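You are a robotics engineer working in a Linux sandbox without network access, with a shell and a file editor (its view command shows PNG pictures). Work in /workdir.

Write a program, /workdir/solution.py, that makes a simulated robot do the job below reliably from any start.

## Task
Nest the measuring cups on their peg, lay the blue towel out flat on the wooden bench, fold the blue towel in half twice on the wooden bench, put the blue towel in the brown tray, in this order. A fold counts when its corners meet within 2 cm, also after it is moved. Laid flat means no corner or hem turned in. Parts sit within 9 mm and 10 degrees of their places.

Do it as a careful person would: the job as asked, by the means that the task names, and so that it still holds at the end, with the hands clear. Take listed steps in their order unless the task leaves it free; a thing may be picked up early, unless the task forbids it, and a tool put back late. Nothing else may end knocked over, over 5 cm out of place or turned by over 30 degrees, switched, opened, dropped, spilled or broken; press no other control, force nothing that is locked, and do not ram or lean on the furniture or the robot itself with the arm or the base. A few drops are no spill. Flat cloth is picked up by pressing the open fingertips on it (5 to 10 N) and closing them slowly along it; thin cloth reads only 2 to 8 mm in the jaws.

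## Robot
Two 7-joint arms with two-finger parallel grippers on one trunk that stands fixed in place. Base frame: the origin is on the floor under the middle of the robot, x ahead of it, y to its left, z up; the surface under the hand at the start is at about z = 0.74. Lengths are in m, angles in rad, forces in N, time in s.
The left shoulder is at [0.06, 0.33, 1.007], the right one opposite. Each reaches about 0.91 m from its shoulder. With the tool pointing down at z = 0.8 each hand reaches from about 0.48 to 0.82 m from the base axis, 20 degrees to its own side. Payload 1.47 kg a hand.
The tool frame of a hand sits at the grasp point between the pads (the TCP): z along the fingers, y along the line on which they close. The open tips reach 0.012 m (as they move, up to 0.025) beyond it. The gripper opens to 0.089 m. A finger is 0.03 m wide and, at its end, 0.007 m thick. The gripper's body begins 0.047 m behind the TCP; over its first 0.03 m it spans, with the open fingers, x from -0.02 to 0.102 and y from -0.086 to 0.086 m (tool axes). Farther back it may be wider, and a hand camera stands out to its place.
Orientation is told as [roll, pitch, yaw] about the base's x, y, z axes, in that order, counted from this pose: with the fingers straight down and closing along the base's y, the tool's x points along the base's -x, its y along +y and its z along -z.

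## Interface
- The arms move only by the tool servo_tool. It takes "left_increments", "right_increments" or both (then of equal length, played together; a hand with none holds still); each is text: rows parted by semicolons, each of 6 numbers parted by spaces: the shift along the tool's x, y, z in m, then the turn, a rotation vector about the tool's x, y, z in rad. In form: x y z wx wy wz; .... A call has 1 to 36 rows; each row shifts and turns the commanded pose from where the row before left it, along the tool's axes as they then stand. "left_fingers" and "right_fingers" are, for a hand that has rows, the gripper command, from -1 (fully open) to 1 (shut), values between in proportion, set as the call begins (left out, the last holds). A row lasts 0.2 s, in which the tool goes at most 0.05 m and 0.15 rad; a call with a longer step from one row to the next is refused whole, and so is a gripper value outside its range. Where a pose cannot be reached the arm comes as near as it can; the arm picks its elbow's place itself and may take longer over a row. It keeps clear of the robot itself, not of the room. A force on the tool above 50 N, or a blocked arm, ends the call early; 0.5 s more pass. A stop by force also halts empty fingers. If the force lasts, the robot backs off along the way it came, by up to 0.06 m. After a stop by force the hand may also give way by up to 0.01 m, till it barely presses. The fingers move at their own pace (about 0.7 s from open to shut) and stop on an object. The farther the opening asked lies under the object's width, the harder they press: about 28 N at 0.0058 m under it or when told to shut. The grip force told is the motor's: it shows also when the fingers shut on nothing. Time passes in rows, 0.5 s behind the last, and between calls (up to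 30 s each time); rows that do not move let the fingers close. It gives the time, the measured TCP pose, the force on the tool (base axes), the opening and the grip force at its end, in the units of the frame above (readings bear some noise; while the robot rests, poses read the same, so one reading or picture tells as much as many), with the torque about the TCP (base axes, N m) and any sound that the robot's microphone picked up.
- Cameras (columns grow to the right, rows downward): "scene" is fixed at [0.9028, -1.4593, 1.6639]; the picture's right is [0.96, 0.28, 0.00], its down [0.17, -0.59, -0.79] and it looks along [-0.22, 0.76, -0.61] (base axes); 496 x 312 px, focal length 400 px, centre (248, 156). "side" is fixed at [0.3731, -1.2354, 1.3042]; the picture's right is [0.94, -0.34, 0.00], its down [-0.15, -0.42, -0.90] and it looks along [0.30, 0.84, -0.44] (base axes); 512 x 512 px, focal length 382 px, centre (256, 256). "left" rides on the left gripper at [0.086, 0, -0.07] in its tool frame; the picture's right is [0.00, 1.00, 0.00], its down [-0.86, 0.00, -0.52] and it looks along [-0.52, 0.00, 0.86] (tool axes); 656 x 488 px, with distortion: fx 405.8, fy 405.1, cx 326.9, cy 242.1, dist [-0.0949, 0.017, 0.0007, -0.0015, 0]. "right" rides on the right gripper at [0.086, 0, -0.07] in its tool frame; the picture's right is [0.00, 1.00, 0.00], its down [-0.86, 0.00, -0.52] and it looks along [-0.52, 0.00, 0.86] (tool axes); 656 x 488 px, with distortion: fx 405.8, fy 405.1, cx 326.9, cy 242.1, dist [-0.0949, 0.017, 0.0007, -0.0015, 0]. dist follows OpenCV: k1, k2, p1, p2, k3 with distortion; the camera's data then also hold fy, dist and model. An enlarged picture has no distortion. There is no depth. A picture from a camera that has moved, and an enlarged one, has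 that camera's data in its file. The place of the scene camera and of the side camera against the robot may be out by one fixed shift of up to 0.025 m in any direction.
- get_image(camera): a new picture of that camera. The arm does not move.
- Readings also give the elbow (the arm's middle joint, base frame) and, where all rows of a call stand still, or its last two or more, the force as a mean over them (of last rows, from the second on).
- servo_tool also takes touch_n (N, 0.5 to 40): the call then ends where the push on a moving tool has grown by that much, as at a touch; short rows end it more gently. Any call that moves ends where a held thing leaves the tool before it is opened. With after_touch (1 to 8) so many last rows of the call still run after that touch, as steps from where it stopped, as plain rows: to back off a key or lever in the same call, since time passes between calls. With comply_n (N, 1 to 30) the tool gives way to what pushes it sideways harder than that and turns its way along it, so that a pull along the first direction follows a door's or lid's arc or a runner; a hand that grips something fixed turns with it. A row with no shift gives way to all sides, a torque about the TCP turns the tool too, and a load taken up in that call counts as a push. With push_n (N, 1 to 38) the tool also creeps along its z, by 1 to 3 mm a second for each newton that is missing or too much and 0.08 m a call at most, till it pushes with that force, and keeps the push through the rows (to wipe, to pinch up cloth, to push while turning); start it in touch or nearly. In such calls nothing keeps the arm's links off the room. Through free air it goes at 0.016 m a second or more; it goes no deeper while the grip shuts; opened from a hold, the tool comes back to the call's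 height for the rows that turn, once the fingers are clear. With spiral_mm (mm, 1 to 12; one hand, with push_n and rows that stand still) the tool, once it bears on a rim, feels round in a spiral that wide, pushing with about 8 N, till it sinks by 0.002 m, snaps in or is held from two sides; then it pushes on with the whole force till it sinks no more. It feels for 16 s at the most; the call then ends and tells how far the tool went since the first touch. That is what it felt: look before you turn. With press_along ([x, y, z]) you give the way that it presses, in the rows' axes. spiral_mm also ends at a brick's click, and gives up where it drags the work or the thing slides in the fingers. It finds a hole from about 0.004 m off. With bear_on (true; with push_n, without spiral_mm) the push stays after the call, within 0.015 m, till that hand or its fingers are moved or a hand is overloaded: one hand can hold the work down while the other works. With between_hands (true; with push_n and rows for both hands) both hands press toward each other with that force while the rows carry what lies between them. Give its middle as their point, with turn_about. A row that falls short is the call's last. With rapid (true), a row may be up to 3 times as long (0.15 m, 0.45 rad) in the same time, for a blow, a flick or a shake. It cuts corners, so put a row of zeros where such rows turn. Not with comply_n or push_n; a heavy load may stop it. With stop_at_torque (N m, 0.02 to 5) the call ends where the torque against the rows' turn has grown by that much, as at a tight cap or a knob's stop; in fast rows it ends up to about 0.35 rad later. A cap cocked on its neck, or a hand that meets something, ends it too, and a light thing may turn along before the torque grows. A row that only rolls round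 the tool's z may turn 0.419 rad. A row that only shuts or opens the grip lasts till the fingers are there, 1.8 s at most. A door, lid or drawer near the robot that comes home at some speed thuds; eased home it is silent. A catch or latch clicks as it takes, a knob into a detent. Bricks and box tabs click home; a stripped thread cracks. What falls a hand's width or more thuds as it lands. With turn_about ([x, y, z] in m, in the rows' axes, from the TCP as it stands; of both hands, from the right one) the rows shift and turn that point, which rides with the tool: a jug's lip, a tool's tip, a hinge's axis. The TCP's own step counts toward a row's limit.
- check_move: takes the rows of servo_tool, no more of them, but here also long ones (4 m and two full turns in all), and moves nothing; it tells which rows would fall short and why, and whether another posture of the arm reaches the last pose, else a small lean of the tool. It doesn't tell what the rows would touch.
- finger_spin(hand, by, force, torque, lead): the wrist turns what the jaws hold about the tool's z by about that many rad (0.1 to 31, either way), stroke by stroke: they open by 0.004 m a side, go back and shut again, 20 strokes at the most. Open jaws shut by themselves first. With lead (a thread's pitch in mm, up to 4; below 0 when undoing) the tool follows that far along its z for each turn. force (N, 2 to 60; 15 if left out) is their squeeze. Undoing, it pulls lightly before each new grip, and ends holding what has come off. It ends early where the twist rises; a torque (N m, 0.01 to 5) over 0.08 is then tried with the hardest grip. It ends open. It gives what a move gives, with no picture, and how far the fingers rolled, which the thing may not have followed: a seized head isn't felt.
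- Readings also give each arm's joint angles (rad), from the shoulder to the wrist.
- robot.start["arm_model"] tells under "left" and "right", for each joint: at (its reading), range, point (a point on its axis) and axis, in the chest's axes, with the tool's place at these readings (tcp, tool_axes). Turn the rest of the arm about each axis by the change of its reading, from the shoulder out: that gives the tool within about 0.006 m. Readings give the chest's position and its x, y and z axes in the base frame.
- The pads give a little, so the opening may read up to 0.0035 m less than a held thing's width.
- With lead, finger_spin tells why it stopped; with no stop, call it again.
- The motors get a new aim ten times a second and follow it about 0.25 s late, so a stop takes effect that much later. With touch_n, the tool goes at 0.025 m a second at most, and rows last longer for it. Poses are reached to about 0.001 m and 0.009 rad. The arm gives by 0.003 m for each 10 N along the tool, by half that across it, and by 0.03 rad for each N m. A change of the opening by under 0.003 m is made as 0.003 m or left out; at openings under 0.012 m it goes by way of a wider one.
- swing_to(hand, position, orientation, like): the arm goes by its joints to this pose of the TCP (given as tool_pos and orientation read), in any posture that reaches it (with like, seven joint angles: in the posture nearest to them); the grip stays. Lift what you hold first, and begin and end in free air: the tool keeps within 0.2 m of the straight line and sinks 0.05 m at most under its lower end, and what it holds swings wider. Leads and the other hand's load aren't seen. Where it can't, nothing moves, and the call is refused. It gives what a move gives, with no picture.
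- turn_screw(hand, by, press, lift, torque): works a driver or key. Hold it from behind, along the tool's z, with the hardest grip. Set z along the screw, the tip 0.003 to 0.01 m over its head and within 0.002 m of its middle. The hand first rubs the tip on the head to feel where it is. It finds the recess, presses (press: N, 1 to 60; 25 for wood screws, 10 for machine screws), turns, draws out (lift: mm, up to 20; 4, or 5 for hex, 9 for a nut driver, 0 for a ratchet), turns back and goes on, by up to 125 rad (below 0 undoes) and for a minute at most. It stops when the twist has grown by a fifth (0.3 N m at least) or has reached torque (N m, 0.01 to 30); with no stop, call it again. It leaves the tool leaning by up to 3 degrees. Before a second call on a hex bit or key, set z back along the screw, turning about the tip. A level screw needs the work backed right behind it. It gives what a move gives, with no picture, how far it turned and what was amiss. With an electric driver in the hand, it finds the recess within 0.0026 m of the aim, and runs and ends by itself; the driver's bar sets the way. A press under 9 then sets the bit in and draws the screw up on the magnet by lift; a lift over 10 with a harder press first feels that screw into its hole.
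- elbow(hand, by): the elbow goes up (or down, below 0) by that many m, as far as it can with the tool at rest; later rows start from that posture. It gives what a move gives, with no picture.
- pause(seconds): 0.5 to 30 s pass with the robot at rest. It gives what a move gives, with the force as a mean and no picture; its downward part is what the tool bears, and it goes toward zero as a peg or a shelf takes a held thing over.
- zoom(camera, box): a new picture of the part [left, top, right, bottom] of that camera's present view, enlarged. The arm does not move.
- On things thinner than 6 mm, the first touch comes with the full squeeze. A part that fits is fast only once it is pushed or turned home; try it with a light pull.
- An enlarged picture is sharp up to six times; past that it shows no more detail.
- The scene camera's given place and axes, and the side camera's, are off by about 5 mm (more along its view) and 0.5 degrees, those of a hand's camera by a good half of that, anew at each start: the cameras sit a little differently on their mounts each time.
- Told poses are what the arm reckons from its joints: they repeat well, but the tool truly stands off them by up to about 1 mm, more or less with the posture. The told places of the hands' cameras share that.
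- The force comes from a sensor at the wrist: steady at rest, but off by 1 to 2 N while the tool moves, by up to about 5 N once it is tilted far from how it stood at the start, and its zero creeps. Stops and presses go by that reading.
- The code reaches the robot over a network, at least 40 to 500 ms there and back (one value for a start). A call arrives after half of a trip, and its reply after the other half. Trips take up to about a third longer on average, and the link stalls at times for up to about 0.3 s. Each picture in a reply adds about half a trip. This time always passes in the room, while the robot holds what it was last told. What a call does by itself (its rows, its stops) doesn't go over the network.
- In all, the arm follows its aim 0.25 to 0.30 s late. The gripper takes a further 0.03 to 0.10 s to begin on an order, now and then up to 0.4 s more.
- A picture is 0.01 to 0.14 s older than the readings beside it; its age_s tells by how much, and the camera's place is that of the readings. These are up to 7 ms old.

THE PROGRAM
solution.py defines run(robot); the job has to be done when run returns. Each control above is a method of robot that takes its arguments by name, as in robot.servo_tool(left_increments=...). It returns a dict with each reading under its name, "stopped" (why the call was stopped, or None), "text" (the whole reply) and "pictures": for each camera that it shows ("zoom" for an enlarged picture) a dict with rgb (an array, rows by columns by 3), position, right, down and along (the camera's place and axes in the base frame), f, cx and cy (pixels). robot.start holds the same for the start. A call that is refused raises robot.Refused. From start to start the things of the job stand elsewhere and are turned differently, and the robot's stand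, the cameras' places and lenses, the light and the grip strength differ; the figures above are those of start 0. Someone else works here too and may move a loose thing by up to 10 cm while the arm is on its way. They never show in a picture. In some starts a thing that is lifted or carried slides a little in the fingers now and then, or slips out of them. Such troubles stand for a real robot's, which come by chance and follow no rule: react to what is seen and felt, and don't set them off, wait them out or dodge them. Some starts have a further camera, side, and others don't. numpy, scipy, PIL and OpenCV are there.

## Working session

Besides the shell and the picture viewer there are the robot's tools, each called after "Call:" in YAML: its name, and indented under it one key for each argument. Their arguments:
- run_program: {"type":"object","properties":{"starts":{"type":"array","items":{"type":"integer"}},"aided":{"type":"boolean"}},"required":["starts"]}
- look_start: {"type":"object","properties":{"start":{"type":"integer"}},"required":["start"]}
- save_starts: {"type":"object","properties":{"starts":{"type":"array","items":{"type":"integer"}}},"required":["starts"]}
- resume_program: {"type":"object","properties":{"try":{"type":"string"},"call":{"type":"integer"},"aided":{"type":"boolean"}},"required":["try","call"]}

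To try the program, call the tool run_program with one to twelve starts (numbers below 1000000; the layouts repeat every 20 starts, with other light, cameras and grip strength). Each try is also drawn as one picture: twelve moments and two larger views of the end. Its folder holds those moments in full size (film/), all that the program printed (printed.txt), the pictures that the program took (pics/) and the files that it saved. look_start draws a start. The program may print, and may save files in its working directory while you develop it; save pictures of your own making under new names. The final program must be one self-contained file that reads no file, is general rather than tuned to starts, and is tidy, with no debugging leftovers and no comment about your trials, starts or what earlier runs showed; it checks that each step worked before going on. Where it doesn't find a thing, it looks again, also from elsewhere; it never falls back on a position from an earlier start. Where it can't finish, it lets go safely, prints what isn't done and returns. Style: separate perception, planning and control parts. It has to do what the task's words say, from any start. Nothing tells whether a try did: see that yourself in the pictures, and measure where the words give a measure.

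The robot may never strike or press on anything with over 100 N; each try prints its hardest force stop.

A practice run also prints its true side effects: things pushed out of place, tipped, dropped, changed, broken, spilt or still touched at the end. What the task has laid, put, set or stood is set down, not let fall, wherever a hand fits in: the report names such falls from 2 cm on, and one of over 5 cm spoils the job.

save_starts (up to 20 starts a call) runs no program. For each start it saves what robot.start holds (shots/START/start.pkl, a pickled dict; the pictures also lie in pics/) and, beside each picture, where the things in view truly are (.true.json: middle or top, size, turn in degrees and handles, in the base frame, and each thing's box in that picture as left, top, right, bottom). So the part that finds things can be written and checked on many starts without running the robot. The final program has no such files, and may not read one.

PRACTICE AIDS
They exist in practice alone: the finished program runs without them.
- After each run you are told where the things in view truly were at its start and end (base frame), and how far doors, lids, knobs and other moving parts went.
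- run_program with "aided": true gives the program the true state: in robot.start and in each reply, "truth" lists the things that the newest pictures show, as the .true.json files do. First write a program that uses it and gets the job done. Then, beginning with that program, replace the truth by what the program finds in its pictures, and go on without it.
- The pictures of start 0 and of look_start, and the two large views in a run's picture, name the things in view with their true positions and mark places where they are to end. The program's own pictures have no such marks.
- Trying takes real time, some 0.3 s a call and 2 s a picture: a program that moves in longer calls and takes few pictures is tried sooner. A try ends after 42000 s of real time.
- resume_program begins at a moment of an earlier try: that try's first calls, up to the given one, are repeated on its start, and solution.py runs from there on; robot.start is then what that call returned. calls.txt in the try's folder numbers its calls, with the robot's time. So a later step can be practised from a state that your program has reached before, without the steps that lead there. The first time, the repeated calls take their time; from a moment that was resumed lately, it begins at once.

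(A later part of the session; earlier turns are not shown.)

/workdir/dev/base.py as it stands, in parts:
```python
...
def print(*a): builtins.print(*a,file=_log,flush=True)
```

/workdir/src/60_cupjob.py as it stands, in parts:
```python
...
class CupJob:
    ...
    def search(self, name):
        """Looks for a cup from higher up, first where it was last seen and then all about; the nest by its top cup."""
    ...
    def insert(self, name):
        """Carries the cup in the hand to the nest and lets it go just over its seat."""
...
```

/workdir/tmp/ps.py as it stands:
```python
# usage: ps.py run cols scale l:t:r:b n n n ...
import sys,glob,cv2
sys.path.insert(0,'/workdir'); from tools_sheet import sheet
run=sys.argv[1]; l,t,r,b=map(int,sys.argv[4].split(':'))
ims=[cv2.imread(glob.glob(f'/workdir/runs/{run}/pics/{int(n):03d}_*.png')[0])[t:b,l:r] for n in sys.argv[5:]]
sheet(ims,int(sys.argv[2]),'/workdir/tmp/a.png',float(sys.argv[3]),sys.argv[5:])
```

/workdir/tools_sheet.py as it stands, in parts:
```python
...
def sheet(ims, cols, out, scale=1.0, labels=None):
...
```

View /workdir/tmp/b.png

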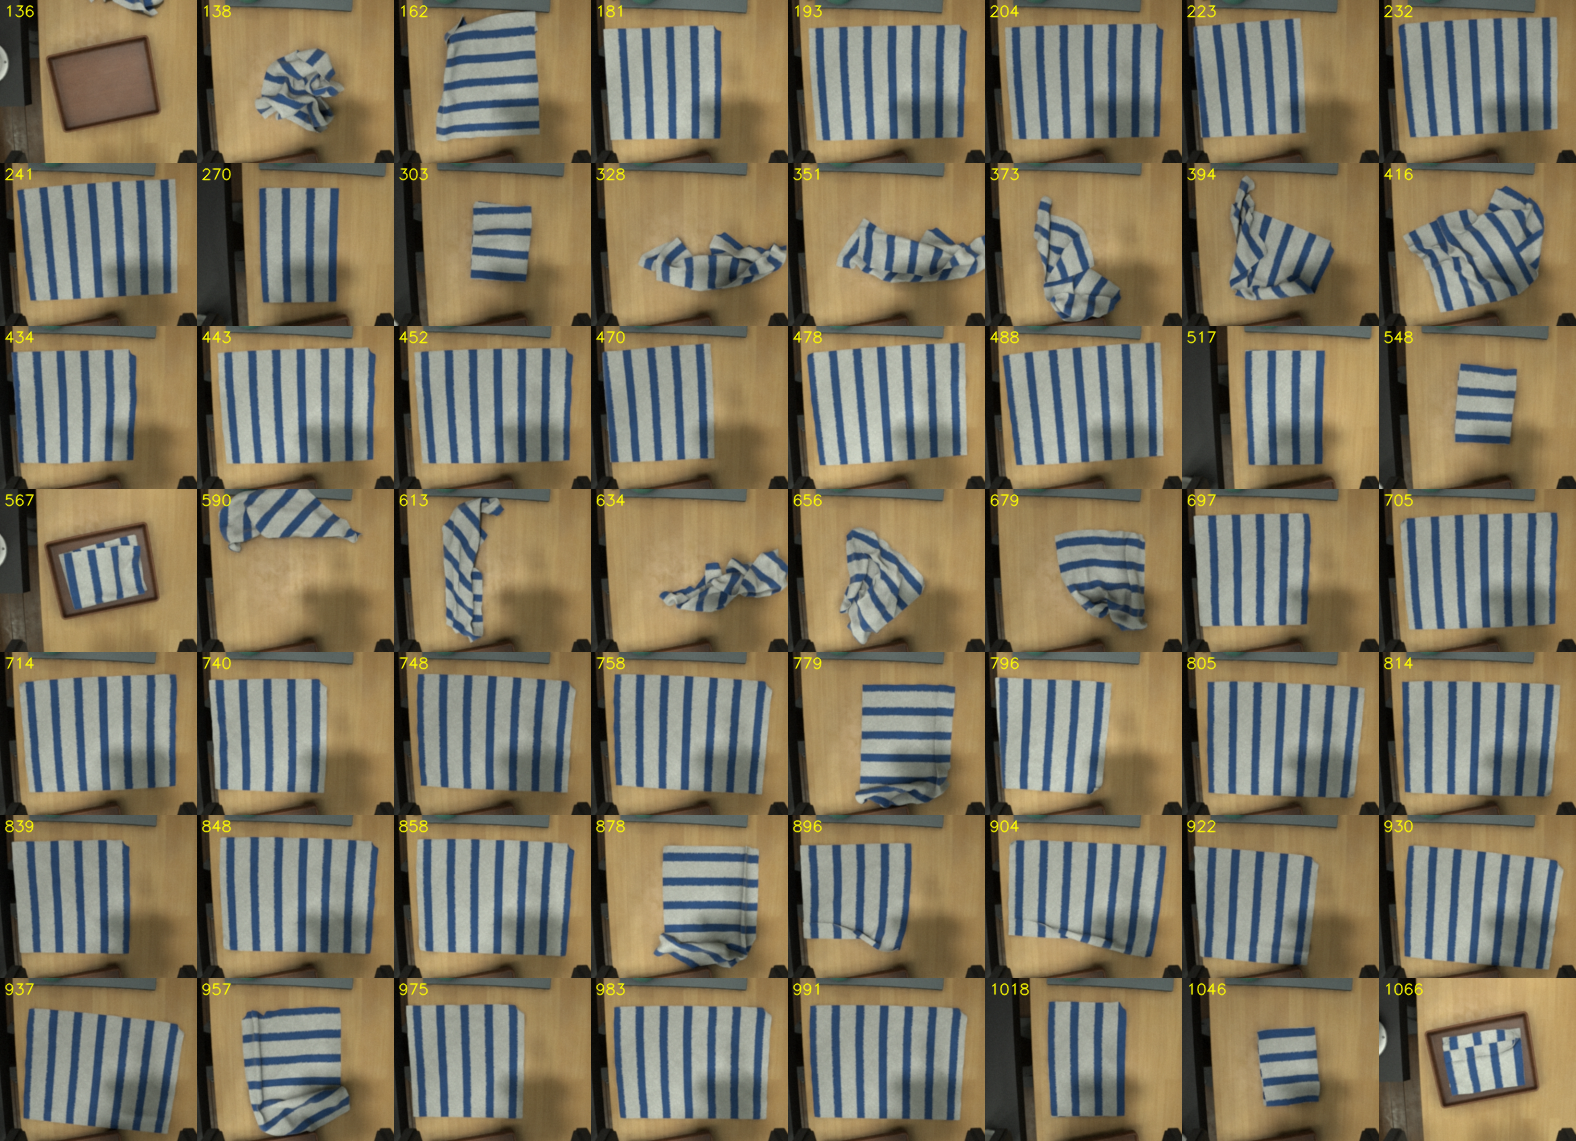

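View /workdir/tmp/a.png

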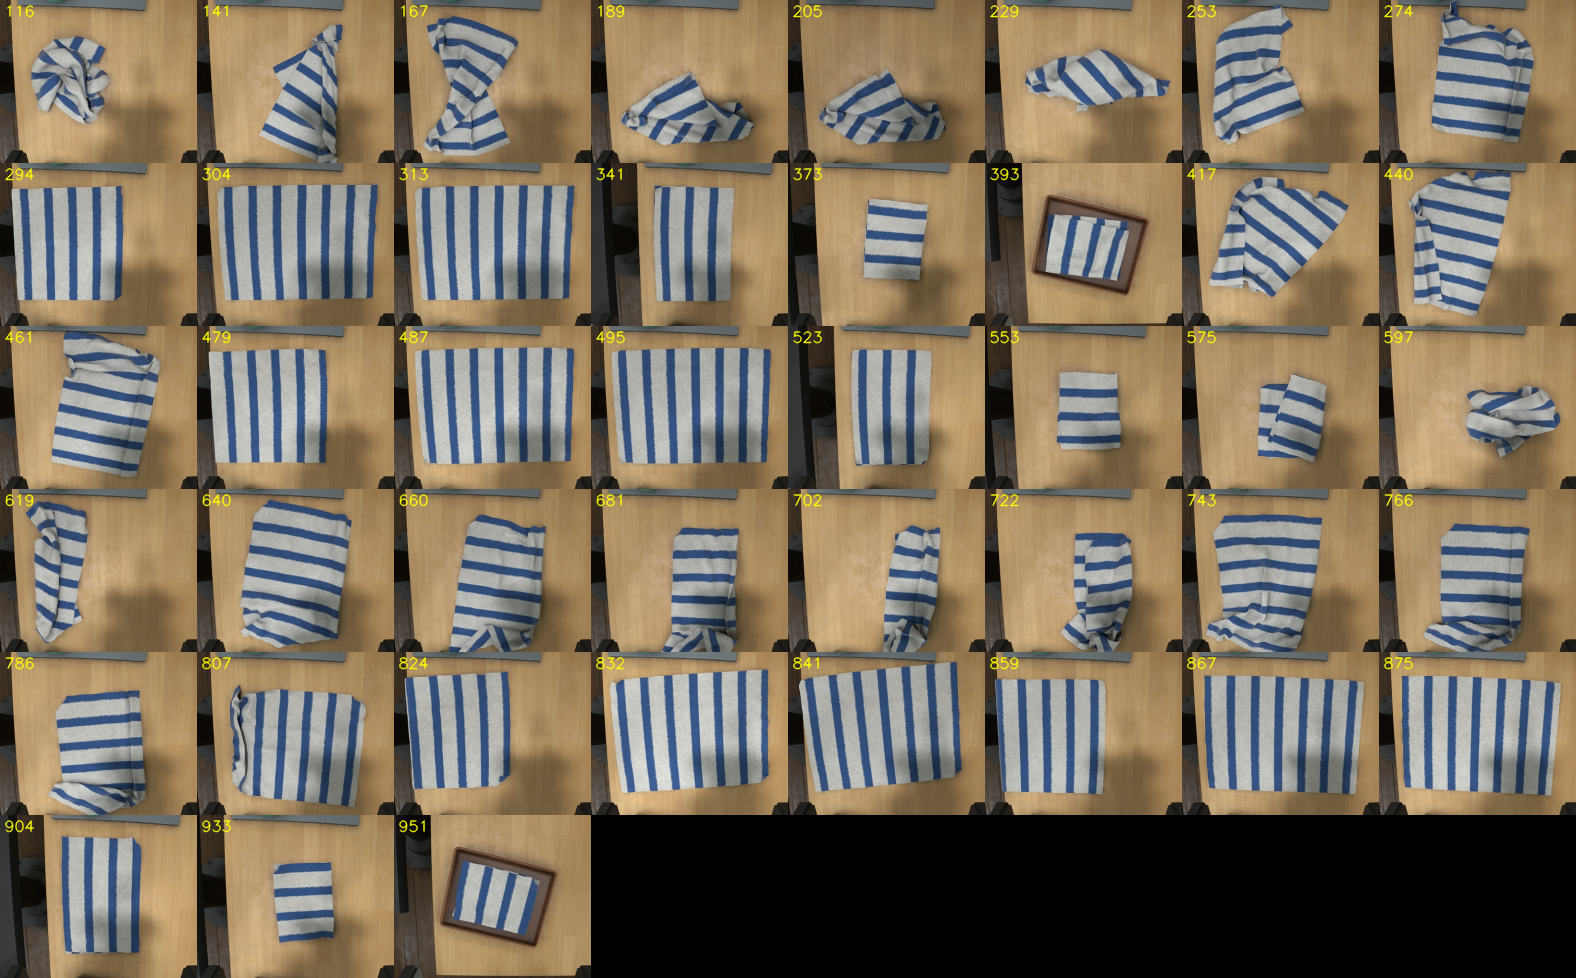

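```bash
cd /workdir && python3 - <<'EOF'
import cv2,sys,glob
sys.path.insert(0,'/workdir'); from tools_sheet import sheet
def g(s,n): return cv2.imread(glob.glob(f'/workdir/runs/047_start{s}/pics/{n:03d}_*.png')[0])[50:310,190:470]
c=[(109,303),(109,548),(109,567),(109,1046),(109,1066),(101,373),(101,393),(101,553),(109,1565),(109,1904),(109,1922),(101,951)]
sheet([g(*x) for x in c],4,'/workdir/tmp/b.png',1.45,c)
EOF
python3 tmp/ps.py 047_start109 8 0.48 110:0:520:340 1086 1107 1128 1146 1156 1166 1194 1196 1206 1216 1239 1257 1266 1275 1293 1302 1312 1340 1357 1367 1377 1405 1413 1423 1443 1458 1478 1495 1503 1521 1529 1537 1565 1567 1585 1593 1604 1623 1631 1641 1661 1681 1690 1699 1724 1732 1740 1761 1775 1792 1800 1808 1825 1834 1842 1870
```

```text
(no output)
```

View /workdir/tmp/b.png

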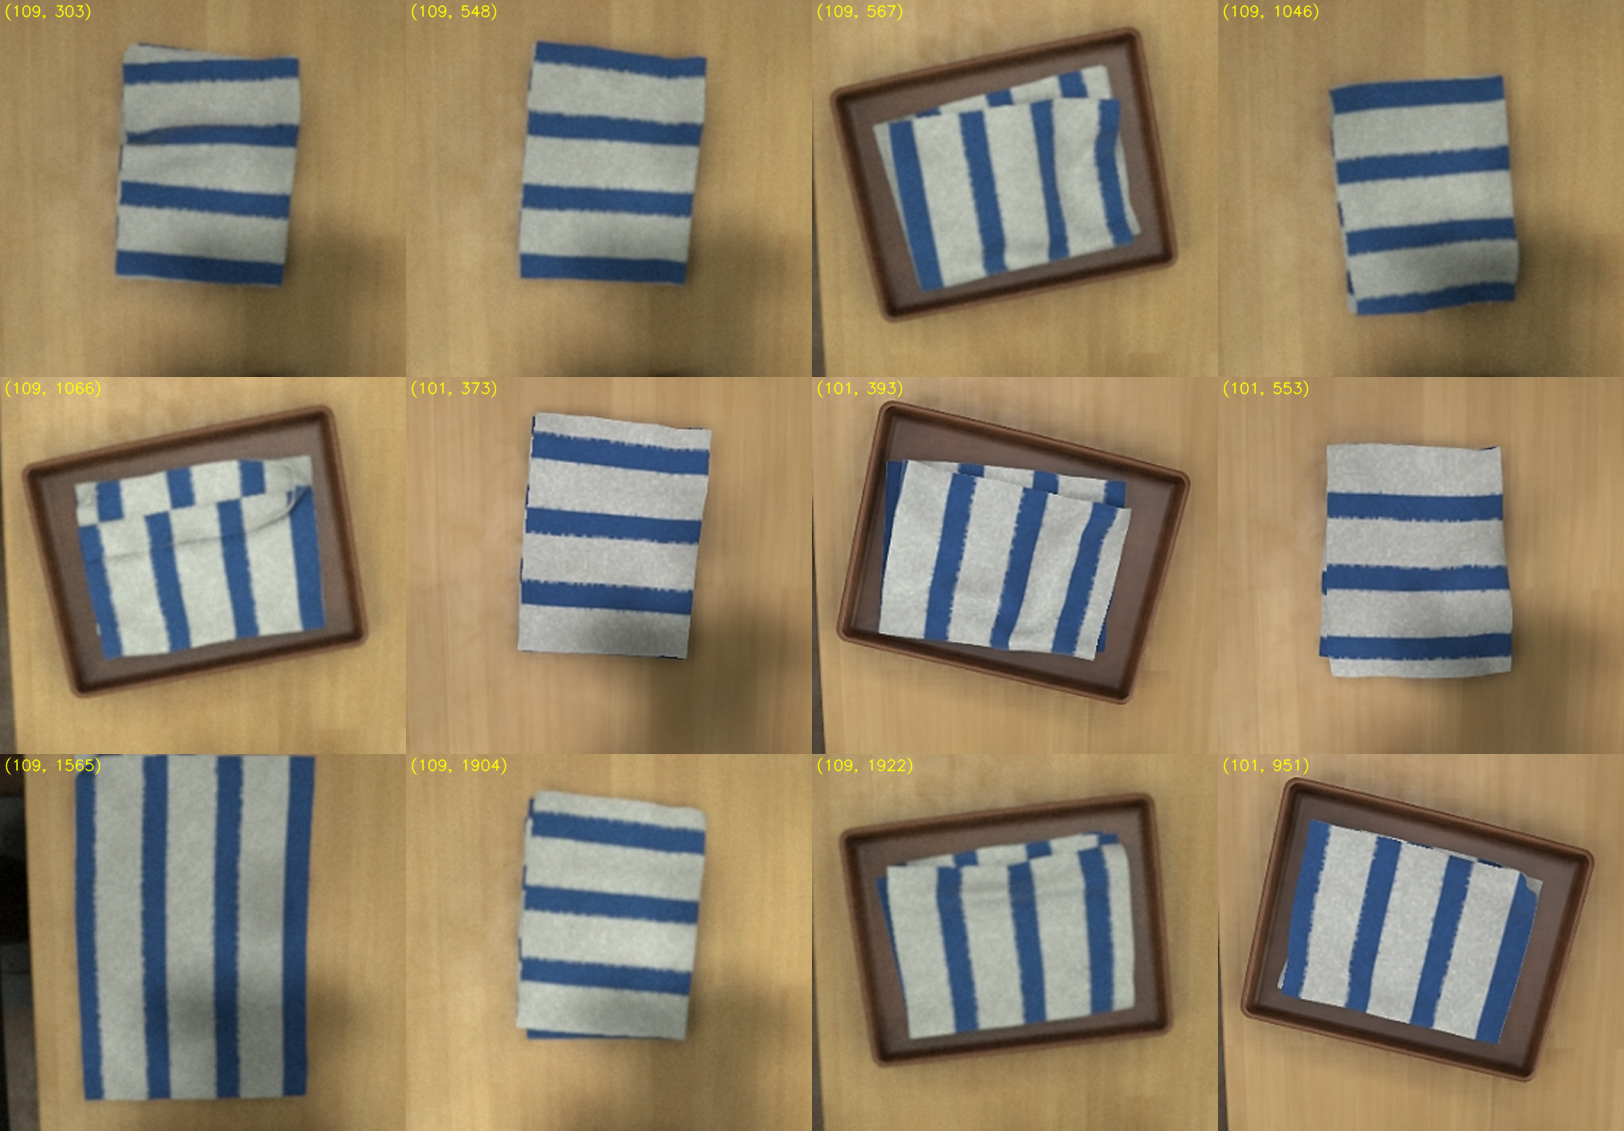

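View /workdir/tmp/a.png

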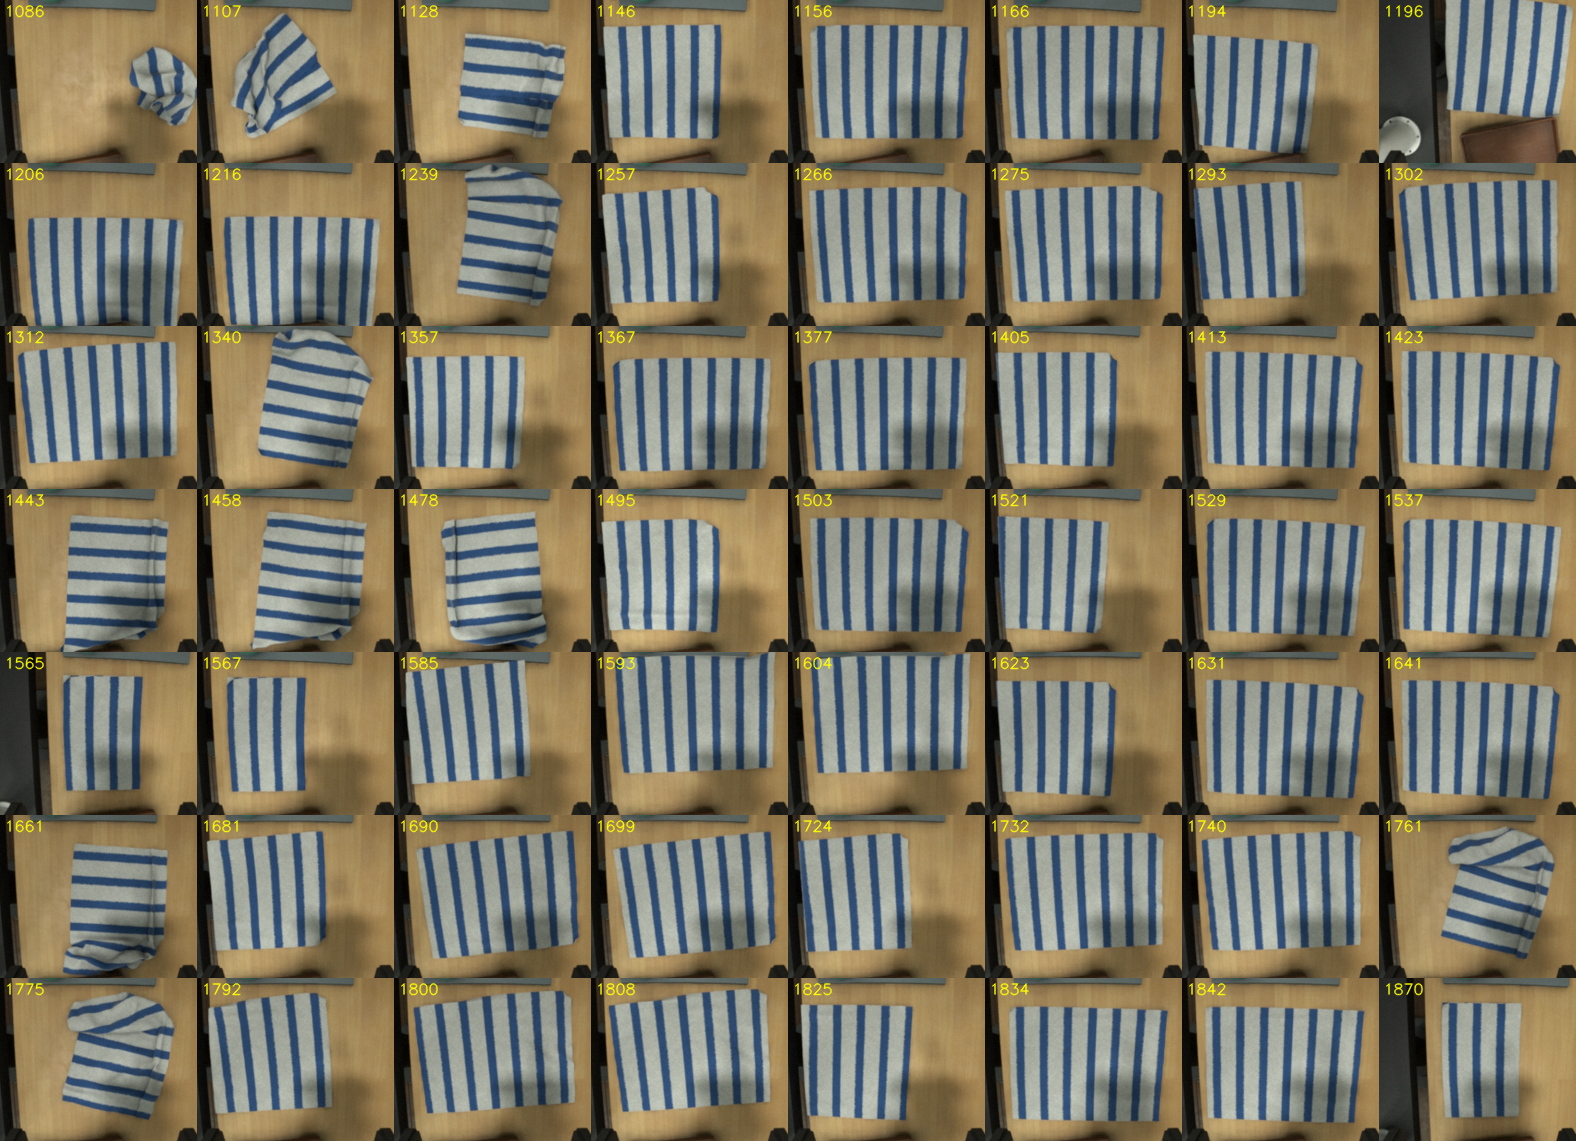

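```bash
cd /workdir && python3 - <<'EOF'
import re,glob
for d in sorted(glob.glob('runs/04[0-6]_*'), key=lambda d:(int(d.split('start')[1])%20, d)):
    curls=top=f2=scoop=tray=None
    for l in open(d+'/log.txt'):
        if l.startswith('  CURLS'): curls=re.search(r'\[.*?\]',l).group(0)
        if l.startswith('  TOP'): top=re.search(r'cue (\S+) type (\S+)',l).groups()
        if l.startswith('TRAY'): tray=l[5:].split('(')[0].strip()
        if l.startswith('  SCOOP'): scoop=l.split()[1][:6]
        if l.startswith('ACTION carry'): spot=l[13:].strip()
        if l.startswith('ERR fold2'): f2=re.search(r'max4 (\d+) flat4 (\d+)',l).groups(); f2k=l[l.index('[[')-0:].strip().replace(' ','')
        if l.startswith('ERR tray'): print(d[5:], 'L%d'%(int(d.split('start')[1])%20), 'curls',curls,'top',top,'f2',f2,'->',re.search(r'max4 (\d+) flat4 (\d+)',l).groups(),'scoop',scoop,'tray',tray, 'spot', spot[:16])
EOF
```

```text
041_start60 L0 curls [1, 2, 5, 4] top None f2 ('10', '9') -> ('5', '5') scoop 0.0043 tray [ 0.474 -0.552] 0.179 None spot [ 0.58  -0.121] 
041_start61 L1 curls [2, 0, 5, 5] top None f2 ('12', '10') -> ('9', '8') scoop 0.0052 tray [ 0.461 -0.415] -0.231 None spot [ 0.579 -0.034] 
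044_start81 L1 curls [4, 11, 1, 6] top ('1', '1') f2 ('16', '16') -> ('11', '11') scoop 0.0044 tray [ 0.458 -0.418] -0.231 None spot [ 0.576 -0.035] 
044_start82 L2 curls [4, 6, 4, 4] top ('-1', '-1') f2 ('10', '10') -> ('8', '6') scoop 0.0044 tray [ 0.425 -0.416] -0.071 None spot [ 0.525 -0.08 ] 
041_start63 L3 curls [4, 9, 0, 10] top None f2 ('23', '22') -> ('18', '18') scoop 0.0056 tray [ 0.443 -0.518] -0.331 None spot [ 0.577 -0.165] 
044_start83 L3 curls [4, 11, 7, 1] top ('1', '1') f2 ('17', '17') -> ('13', '12') scoop 0.0061 tray [ 0.445 -0.515] -0.311 None spot [ 0.576 -0.165] 
044_start84 L4 curls [2, 4, 2, 10] top ('-1', '-1') f2 ('81', '81') -> ('15', '13') scoop 0.0036 tray [ 0.399 -0.444] 0.169 None spot [ 0.526 -0.091] 
042_start65 L5 curls [1, 4, 4, 5] top None f2 ('10', '8') -> ('7', '5') scoop 0.0045 tray [ 0.396 -0.437] -0.061 None spot [ 0.528 -0.076] 
044_start85 L5 curls [1, 6, 3, 6] top ('-1', '-1') f2 ('12', '11') -> ('8', '7') scoop 0.0044 tray [ 0.396 -0.432] -0.031 None spot [ 0.531 -0.061] 
042_start66 L6 curls [5, 3, 8, 0] top None f2 ('14', '14') -> ('75', '74') scoop 0.0028 tray [ 0.427 -0.433] 0.039 None spot [ 0.527 -0.054] 
042_start66 L6 curls [7, 5, 10, 1] top None f2 ('12', '10') -> ('36', '36') scoop 0.0044 tray [ 0.427 -0.433] 0.039 None spot [ 0.526 -0.057] 
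042_start66 L6 curls [6, 5, 4, 0] top None f2 ('16', '13') -> ('28', '27') scoop 0.0044 tray [ 0.427 -0.433] 0.039 None spot [ 0.526 -0.057] 
044_start86 L6 curls [1, 10, 0, 4] top ('-1', '-1') f2 ('19', '19') -> ('19', '19') scoop 0.0032 tray [ 0.426 -0.436] 0.039 None spot [ 0.525 -0.049] 
044_start86 L6 curls [1, 10, 0, 4] top ('-1', '-1') f2 ('19', '19') -> ('16', '14') scoop 0.0047 tray [ 0.427 -0.436] 0.039 None spot [ 0.519 -0.049] 
044_start87 L7 curls [2, 8, 0, 8] top ('-1', '-1') f2 ('97', '97') -> ('11', '11') scoop 0.0044 tray [ 0.433 -0.472] -0.021 None spot [ 0.522 -0.079] 
042_start68 L8 curls [5, 10, 5, 4] top None f2 ('17', '14') -> ('14', '10') scoop 0.0055 tray [ 0.46  -0.447] -0.081 None spot [ 0.575 -0.039] 
042_start69 L9 curls [5, 9, 0, 6] top None f2 ('16', '9') -> ('10', '3') scoop 0.0044 tray [ 0.406 -0.404] 0.199 None spot [ 0.522 -0.068] 
046_start89 L9 curls [4, 9, 0, 5] top ('1', '1') f2 ('11', '9') -> ('5', '4') scoop 0.0047 tray [ 0.405 -0.406] 0.199 None spot [ 0.526 -0.073] 
042_start70 L10 curls [8, 0, 11, 2] top None f2 ('11', '9') -> ('35', '34') scoop 0.0037 tray [ 0.426 -0.447] 0.189 None spot [ 0.519 -0.113] 
042_start70 L10 curls [5, 0, 5, 2] top None f2 ('8', '7') -> ('42', '42') scoop 0.0044 tray [ 0.426 -0.447] 0.189 None spot [ 0.517 -0.112] 
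042_start70 L10 curls [9, 0, 7, 10] top None f2 ('11', '11') -> ('10', '10') scoop 0.0044 tray [ 0.426 -0.447] 0.189 None spot [ 0.519 -0.113] 
046_start90 L10 curls [2, 6, 0, 8] top ('-1', '-1') f2 ('14', '12') -> ('10', '5') scoop 0.0043 tray [ 0.424 -0.451] 0.189 None spot [ 0.526 -0.098] 
042_start71 L11 curls [9, 1, 5, 1] top None f2 ('15', '14') -> ('14', '11') scoop 0.0024 tray [ 0.482 -0.407] 0.369 None spot [ 0.577 -0.049] 
046_start91 L11 curls [2, 8, 0, 6] top ('-1', '-1') f2 ('15', '14') -> ('10', '9') scoop 0.0043 tray [ 0.485 -0.411] 0.359 None spot [ 0.575 -0.042] 
041_start52 L12 curls [7, 7, 2, 2] top None f2 ('19', '19') -> ('16', '16') scoop 0.0055 tray [ 0.418 -0.491] 0.129 None spot [ 0.526 -0.053] 
042_start72 L12 curls [1, 3, 2, 4] top None f2 ('52', '50') -> ('35', '34') scoop 0.0044 tray [ 0.421 -0.492] 0.129 None spot [ 0.527 -0.064] 
042_start72 L12 curls [3, 14, 13, 6] top None f2 ('58', '58') -> ('25', '25') scoop 0.0044 tray [ 0.421 -0.494] 0.129 None spot [ 0.528 -0.068] 
046_start92 L12 curls [1, 8, 2, 6] top ('-1', '-1') f2 ('19', '19') -> ('11', '10') scoop 0.0048 tray [ 0.421 -0.492] 0.129 None spot [ 0.526 -0.051] 
041_start53 L13 curls [5, 1, 8, 13] top None f2 ('16', '14') -> ('12', '11') scoop 0.0044 tray [ 0.397 -0.45 ] 0.079 None spot [ 0.526 -0.084] 
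042_start73 L13 curls [3, 6, 1, 10] top None f2 ('12', '12') -> ('7', '7') scoop 0.0047 tray [ 0.395 -0.451] 0.079 None spot [ 0.524 -0.087] 
046_start93 L13 curls [1, 4, 0, 6] top ('-1', '-1') f2 ('11', '10') -> ('6', '6') scoop 0.0052 tray [ 0.397 -0.452] 0.079 None spot [ 0.528 -0.076] 
041_start54 L14 curls [4, 2, 14, 1] top None f2 ('32', '32') -> ('30', '29') scoop 0.0064 tray [ 0.427 -0.347] 0.439 None spot [0.525 0.043] [0
042_start74 L14 curls [5, 2, 6, 2] top None f2 ('26', '24') -> ('16', '5') scoop 0.0049 tray [ 0.431 -0.366] 0.349 None spot [0.525 0.039] [0
046_start94 L14 curls [2, 1, 5, 11] top ('-1', '-1') f2 ('11', '10') -> ('6', '6') scoop 0.0036 tray [ 0.427 -0.349] 0.449 None spot [0.531 0.053] [ 
041_start55 L15 curls [10, 4, 7, 10] top None f2 ('19', '11') -> ('17', '9') scoop 0.0053 tray [ 0.402 -0.379] 0.189 None spot [ 0.524 -0.001] 
042_start75 L15 curls [2, 12, 1, 7] top None f2 ('12', '11') -> ('6', '6') scoop 0.0043 tray [ 0.4   -0.384] 0.189 None spot [ 0.524 -0.01 ] 
046_start95 L15 curls [1, 8, 6, 9] top ('1', '1') f2 ('13', '13') -> ('7', '6') scoop 0.0047 tray [ 0.404 -0.386] 0.199 None spot [ 0.525 -0.01 ] 
041_start56 L16 curls [7, 6, 3, 13] top None f2 ('20', '15') -> ('22', '19') scoop 0.0041 tray [ 0.413 -0.437] -0.191 None spot [ 0.526 -0.075] 
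044_start76 L16 curls [7, 4, 11, 3] top ('1', '1') f2 ('19', '17') -> ('22', '22') scoop 0.0049 tray [ 0.412 -0.437] -0.201 None spot [ 0.519 -0.075] 
041_start57 L17 curls [4, 3, 8, 3] top None f2 ('51', '51') -> ('13', '7') scoop 0.0056 tray [ 0.431 -0.433] -0.291 None spot [ 0.53  -0.047] 
044_start77 L17 curls [7, 7, 3, 3] top ('1', '1') f2 ('12', '7') -> ('8', '6') scoop 0.0043 tray [ 0.43  -0.433] -0.291 None spot [ 0.528 -0.049] 
046_start97 L17 curls [7, 8, 11, 6] top ('1', '1') f2 ('16', '15') -> ('14', '13') scoop 0.006 tray [ 0.428 -0.434] -0.291 None spot [ 0.525 -0.041] 
041_start58 L18 curls [3, 5, 9, 4] top None f2 ('12', '12') -> ('5', '4') scoop 0.006 tray [ 0.435 -0.419] 0.219 None spot [ 0.527 -0.072] 
044_start78 L18 curls [5, 6, 3, 0] top ('-1', '-1') f2 ('89', '89') -> ('45', '43') scoop 0.0053 tray [ 0.434 -0.416] 0.219 None spot [ 0.524 -0.059] 
046_start98 L18 curls [8, 2, 4, 6] top ('-1', '-1') f2 ('18', '18') -> ('15', '15') scoop 0.0044 tray [ 0.434 -0.415] 0.219 None spot [ 0.524 -0.056] 
041_start59 L19 curls [6, 6, 9, 3] top None f2 ('12', '10') -> ('10', '9') scoop 0.0124 tray [ 0.468 -0.441] -0.311 None spot [ 0.575 -0.05 ] 
041_start59 L19 curls [6, 6, 9, 3] top None f2 ('12', '10') -> ('31', '31') scoop 0.0032 tray [ 0.468 -0.441] -0.311 None spot [ 0.571 -0.051] 
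041_start59 L19 curls [5, 6, 4, 7] top None f2 ('14', '11') -> ('11', '5') scoop 0.0044 tray [ 0.468 -0.441] -0.311 None spot [ 0.576 -0.051] 
044_start79 L19 curls [6, 6, 0, 7] top ('-1', '-1') f2 ('13', '9') -> ('34', '34') scoop 0.0048 tray [ 0.468 -0.441] -0.311 None spot [ 0.575 -0.047] 
046_start99 L19 curls [3, 4, 6, 1] top ('1', '1') f2 ('13', '12') -> ('6', '3') scoop 0.0048 tray [ 0.468 -0.44 ] -0.311 None spot [ 0.575 -0.058] 
```

```bash
cd /workdir && grep -h "^  CURLS" runs/04[0-6]_*/log.txt | wc -l; python3 - <<'EOF'
import re,glob
rows=[]
for d in sorted(glob.glob('/workdir/runs/04[2-6]_*')):
    cur=None
    for l in open(d+'/log.txt'):
        if l.startswith('  CURLS'): cur=l; f1=None
        if l.startswith('ERR fold1'): f1=re.search(r'pairs (.*) max4',l).group(1)
        if l.startswith('ERR fold2') and cur:
            c=eval(re.search(r'\[.*?\]',cur).group(0)); tr=re.findall(r'#(\d) side \d+ top (\d+) true (\[.*?\])',cur)
            rows.append((max(c[2:]),d[-11:],c,[(t[0],t[2].replace(' ','')) for t in tr[2:]],re.search(r'max4 (\d+)',l).group(1),l[l.index('[['):].strip().replace(' ','')))
for r in sorted(rows,reverse=True): print(*r[1:])
EOF
```

```text
118
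042_start74 [4, 5, 6, 14] [('2', '[1,6,3]'), ('1', '[9,8,15]')] 22 [[9,-4,0],[-9,4,8],[-9,1,11],[10,-2,16]]
042_start72 [3, 14, 13, 6] [('3', '[6,6,12]'), ('0', '[1,3,3]')] 58 [[-13,-17,2],[27,25,0],[-8,-18,11],[-8,9,2]]
042_start70 [8, 0, 13, 7] [('2', '[6,11,5]'), ('1', '[6,-3,12]')] 19 [[4,3,0],[-8,1,1],[-7,1,6],[10,-4,5]]
042_start66 [5, 3, 4, 13] [('2', '[2,2,1]'), ('1', '[6,7,14]')] 20 [[9,-7,0],[-4,2,2],[-4,-5,5],[-1,10,5]]
046_start97 [7, 8, 11, 6] [('3', '[1,4,13]'), ('0', '[0,2,7]')] 16 [[-1,-5,2],[8,-1,0],[-5,7,6],[-4,-2,3]]
046_start94 [2, 1, 5, 11] [('2', '[2,4,0]'), ('1', '[8,3,10]')] 11 [[1,2,4],[-5,-2,2],[0,4,1],[5,-5,0]]
044_start76 [7, 4, 11, 3] [('3', '[3,8,15]'), ('0', '[-4,1,2]')] 19 [[-6,-5,0],[4,-2,0],[-1,-2,17],[2,10,3]]
042_start70 [8, 0, 11, 2] [('1', '[5,10,0]'), ('2', '[2,-2,4]')] 11 [[-1,-1,8],[0,-3,6],[-3,0,1],[3,5,0]]
044_start84 [2, 4, 2, 10] [('2', '[0,0,1]'), ('1', '[6,5,5]')] 81 [[-8,19,4],[-16,13,5],[-19,10,0],[41,-44,1]]
042_start73 [3, 6, 1, 10] [('2', '[2,-1,4]'), ('1', '[1,4,11]')] 12 [[4,-1,0],[-3,2,0],[-6,1,2],[5,-3,4]]
042_start70 [9, 0, 7, 10] [('2', '[4,5,1]'), ('1', '[8,-2,16]')] 11 [[4,-3,0],[-3,-2,2],[-6,2,3],[5,3,5]]
042_start66 [7, 5, 10, 1] [('3', '[1,6,12]'), ('0', '[-2,2,0]')] 12 [[-3,5,0],[5,1,2],[1,-5,6],[-4,-1,1]]
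046_start95 [1, 8, 6, 9] [('3', '[2,2,8]'), ('0', '[2,3,0]')] 13 [[-3,-1,0],[9,-3,0],[-2,3,4],[-4,1,1]]
042_start75 [8, 8, 1, 9] [('0', '[1,-3,3]'), ('3', '[3,9,0]')] 15 [[-5,-2,1],[5,0,11],[6,-1,0],[-5,3,0]]
042_start75 [5, 9, 0, 9] [('2', '[-4,-4,0]'), ('1', '[1,7,9]')] 25 [[5,-3,0],[-10,4,10],[-9,0,14],[14,-2,4]]
042_start66 [9, 2, 4, 9] [('2', '[3,2,0]'), ('1', '[7,3,8]')] 34 [[6,-9,0],[0,-2,8],[0,-8,12],[-7,20,12]]
046_start90 [2, 6, 0, 8] [('2', '[0,-1,0]'), ('1', '[3,5,4]')] 14 [[-1,0,8],[-4,-3,8],[-2,2,2],[7,1,0]]
044_start87 [2, 8, 0, 8] [('2', '[-3,-3,0]'), ('1', '[2,9,0]')] 97 [[-9,22,4],[-15,18,5],[-20,17,0],[44,-56,0]]
042_start75 [8, 8, 0, 8] [('0', '[-3,-5,0]'), ('3', '[3,8,0]')] 17 [[-5,-5,1],[3,7,10],[5,-3,0],[-4,1,0]]
042_start68 [2, 3, 2, 8] [('2', '[1,1,0]'), ('1', '[3,3,7]')] 21 [[10,-2,0],[-10,2,4],[-9,2,5],[11,-2,2]]
042_start66 [5, 3, 8, 0] [('3', '[2,5,6]'), ('0', '[-3,-1,1]')] 14 [[-5,-2,0],[6,6,0],[3,-5,7],[-5,2,2]]
044_start83 [4, 11, 7, 1] [('1', '[2,7,0]'), ('2', '[0,1,0]')] 17 [[0,-8,7],[0,0,5],[-9,3,0],[8,4,0]]
044_start79 [6, 6, 0, 7] [('0', '[-1,-1,0]'), ('3', '[1,6,0]')] 13 [[-2,3,2],[5,-2,0],[-2,2,10],[-2,-3,7]]
042_start75 [2, 12, 1, 7] [('1', '[1,-4,0]'), ('2', '[3,6,2]')] 12 [[-1,-1,6],[-4,-1,4],[-3,3,2],[7,0,0]]
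042_start69 [1, 8, 0, 7] [('0', '[-1,-3,0]'), ('3', '[1,5,0]')] 12 [[-7,1,5],[5,0,8],[4,1,0],[-4,-1,1]]
046_start99 [3, 4, 6, 1] [('3', '[3,4,6]'), ('0', '[0,2,1]')] 13 [[2,0,1],[3,7,0],[-3,-4,5],[-2,-2,3]]
046_start98 [8, 2, 4, 6] [('2', '[1,5,0]'), ('1', '[7,-4,7]')] 18 [[-3,2,3],[1,5,2],[-9,-3,2],[9,-4,0]]
046_start93 [1, 4, 0, 6] [('2', '[-1,-1,2]'), ('1', '[0,3,4]')] 11 [[-4,-4,6],[-3,-1,6],[1,5,3],[4,-1,1]]
046_start92 [1, 8, 2, 6] [('2', '[2,-2,0]'), ('1', '[3,4,0]')] 19 [[-1,5,2],[-7,-6,1],[-2,0,0],[10,2,0]]
046_start91 [2, 8, 0, 6] [('0', '[-5,0,0]'), ('3', '[0,3,0]')] 15 [[-2,2,0],[10,-2,0],[-4,0,6],[-4,-1,4]]
044_start85 [1, 6, 3, 6] [('2', '[2,1,0]'), ('1', '[0,4,5]')] 12 [[2,1,5],[-5,-2,5],[-4,1,1],[6,0,0]]
044_start81 [4, 11, 1, 6] [('1', '[0,-1,3]'), ('2', '[-2,6,2]')] 16 [[1,1,7],[-6,0,1],[-4,-2,0],[10,1,0]]
042_start74 [5, 2, 6, 2] [('3', '[4,4,0]'), ('0', '[2,0,1]')] 26 [[-2,-3,1],[9,-8,0],[-6,11,10],[-1,0,13]]
042_start72 [3, 3, 5, 6] [('2', '[4,1,0]'), ('1', '[3,4,0]')] 25 [[2,-1,0],[-8,-4,0],[-8,-5,9],[12,9,5]]
042_start69 [5, 9, 0, 6] [('1', '[1,-4,0]'), ('2', '[3,2,0]')] 16 [[-3,1,13],[-3,1,9],[-1,-4,2],[6,1,0]]
042_start67 [9, 8, 3, 6] [('2', '[2,1,0]'), ('1', '[5,1,0]')] 20 [[4,-3,0],[-5,-2,0],[-6,-5,7],[8,9,5]]
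042_start67 [3, 4, 1, 6] [('2', '[1,2,0]'), ('1', '[2,2,3]')] 27 [[4,1,0],[-8,1,4],[-10,-1,6],[15,-2,16]]
046_start89 [4, 9, 0, 5] [('3', '[-2,-2,0]'), ('0', '[-3,3,0]')] 11 [[1,-2,2],[5,4,0],[-1,-2,6],[-3,-1,5]]
044_start82 [5, 4, 5, 5] [('2', '[-2,4,2]'), ('1', '[1,3,0]')] 328 [[-2,-154,3],[-1,-161,2],[4,167,0],[-2,147,1]]
042_start73 [3, 6, 0, 5] [('2', '[-4,1,0]'), ('1', '[0,2,5]')] 25 [[10,-4,1],[-9,2,2],[-12,5,3],[12,-3,3]]
042_start72 [1, 4, 4, 5] [('2', '[4,1,0]'), ('1', '[2,3,0]')] 26 [[7,-8,0],[-8,-3,0],[-6,-6,5],[7,17,5]]
042_start72 [1, 2, 3, 5] [('2', '[0,2,0]'), ('1', '[0,4,2]')] 35 [[0,-6,0],[-6,-8,2],[-7,-8,4],[12,21,6]]
042_start71 [9, 1, 5, 1] [('0', '[2,3,2]'), ('3', '[1,1,0]')] 15 [[-6,1,3],[7,-4,9],[2,2,0],[-3,0,2]]
042_start70 [5, 0, 5, 2] [('3', '[2,5,0]'), ('0', '[2,-3,2]')] 8 [[-3,0,2],[3,3,0],[-1,-1,6],[0,-2,3]]
042_start68 [5, 10, 5, 4] [('1', '[5,1,0]'), ('2', '[3,2,0]')] 17 [[3,-6,10],[-6,3,9],[-6,2,0],[8,2,0]]
042_start65 [3, 2, 5, 1] [('1', '[3,4,0]'), ('2', '[0,0,0]')] 17 [[3,-7,12],[-5,5,14],[-4,-2,0],[4,3,0]]
042_start65 [1, 4, 4, 5] [('1', '[1,4,0]'), ('2', '[1,3,0]')] 10 [[1,-3,6],[-2,-1,6],[0,-2,2],[3,5,0]]
042_start64 [12, 15, 5, 3] [('3', '[2,3,8]'), ('0', '[-3,2,3]')] 43 [[-26,8,4],[10,3,0],[12,-7,18],[5,-3,0]]
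044_start86 [1, 10, 0, 4] [('2', '[-3,1,0]'), ('1', '[2,1,0]')] 19 [[4,6,6],[4,3,3],[-11,2,0],[4,-10,0]]
044_start82 [4, 6, 4, 4] [('2', '[-3,1,4]'), ('1', '[1,1,0]')] 10 [[2,1,5],[-1,3,3],[-3,2,2],[4,-5,0]]
044_start81 [2, 8, 0, 4] [('2', '[1,-3,0]'), ('1', '[-2,3,1]')] 23 [[7,5,4],[1,1,3],[-15,-3,0],[8,-3,0]]
042_start72 [1, 3, 2, 4] [('2', '[2,0,0]'), ('1', '[2,1,0]')] 52 [[4,-17,0],[-8,-12,0],[-6,-5,14],[9,33,14]]
042_start66 [13, 4, 4, 4] [('0', '[2,3,0]'), ('3', '[3,1,0]')] 31 [[-8,-4,1],[10,11,22],[4,-6,0],[-6,-3,0]]
042_start66 [6, 5, 4, 0] [('3', '[2,4,0]'), ('0', '[-1,-2,0]')] 16 [[-2,-4,0],[2,8,0],[3,-4,10],[-3,0,10]]
046_start96 [1, 6, 2, 3] [('2', '[0,3,1]'), ('1', '[2,1,0]')] 26 [[7,4,4],[8,2,3],[-18,-3,2],[3,-3,0]]
044_start78 [5, 6, 3, 0] [('2', '[-1,3,0]'), ('1', '[2,0,0]')] 89 [[-7,18,4],[-14,16,2],[-24,13,0],[44,-46,1]]
044_start77 [7, 7, 3, 3] [('3', '[-1,4,0]'), ('0', '[2,1,0]')] 12 [[-2,-2,2],[3,3,0],[2,-3,10],[-3,1,3]]
042_start74 [5, 2, 3, 2] [('3', '[1,3,0]'), ('0', '[3,-1,0]')] 21 [[-1,-6,2],[6,-2,0],[-2,13,10],[-4,-5,9]]
```

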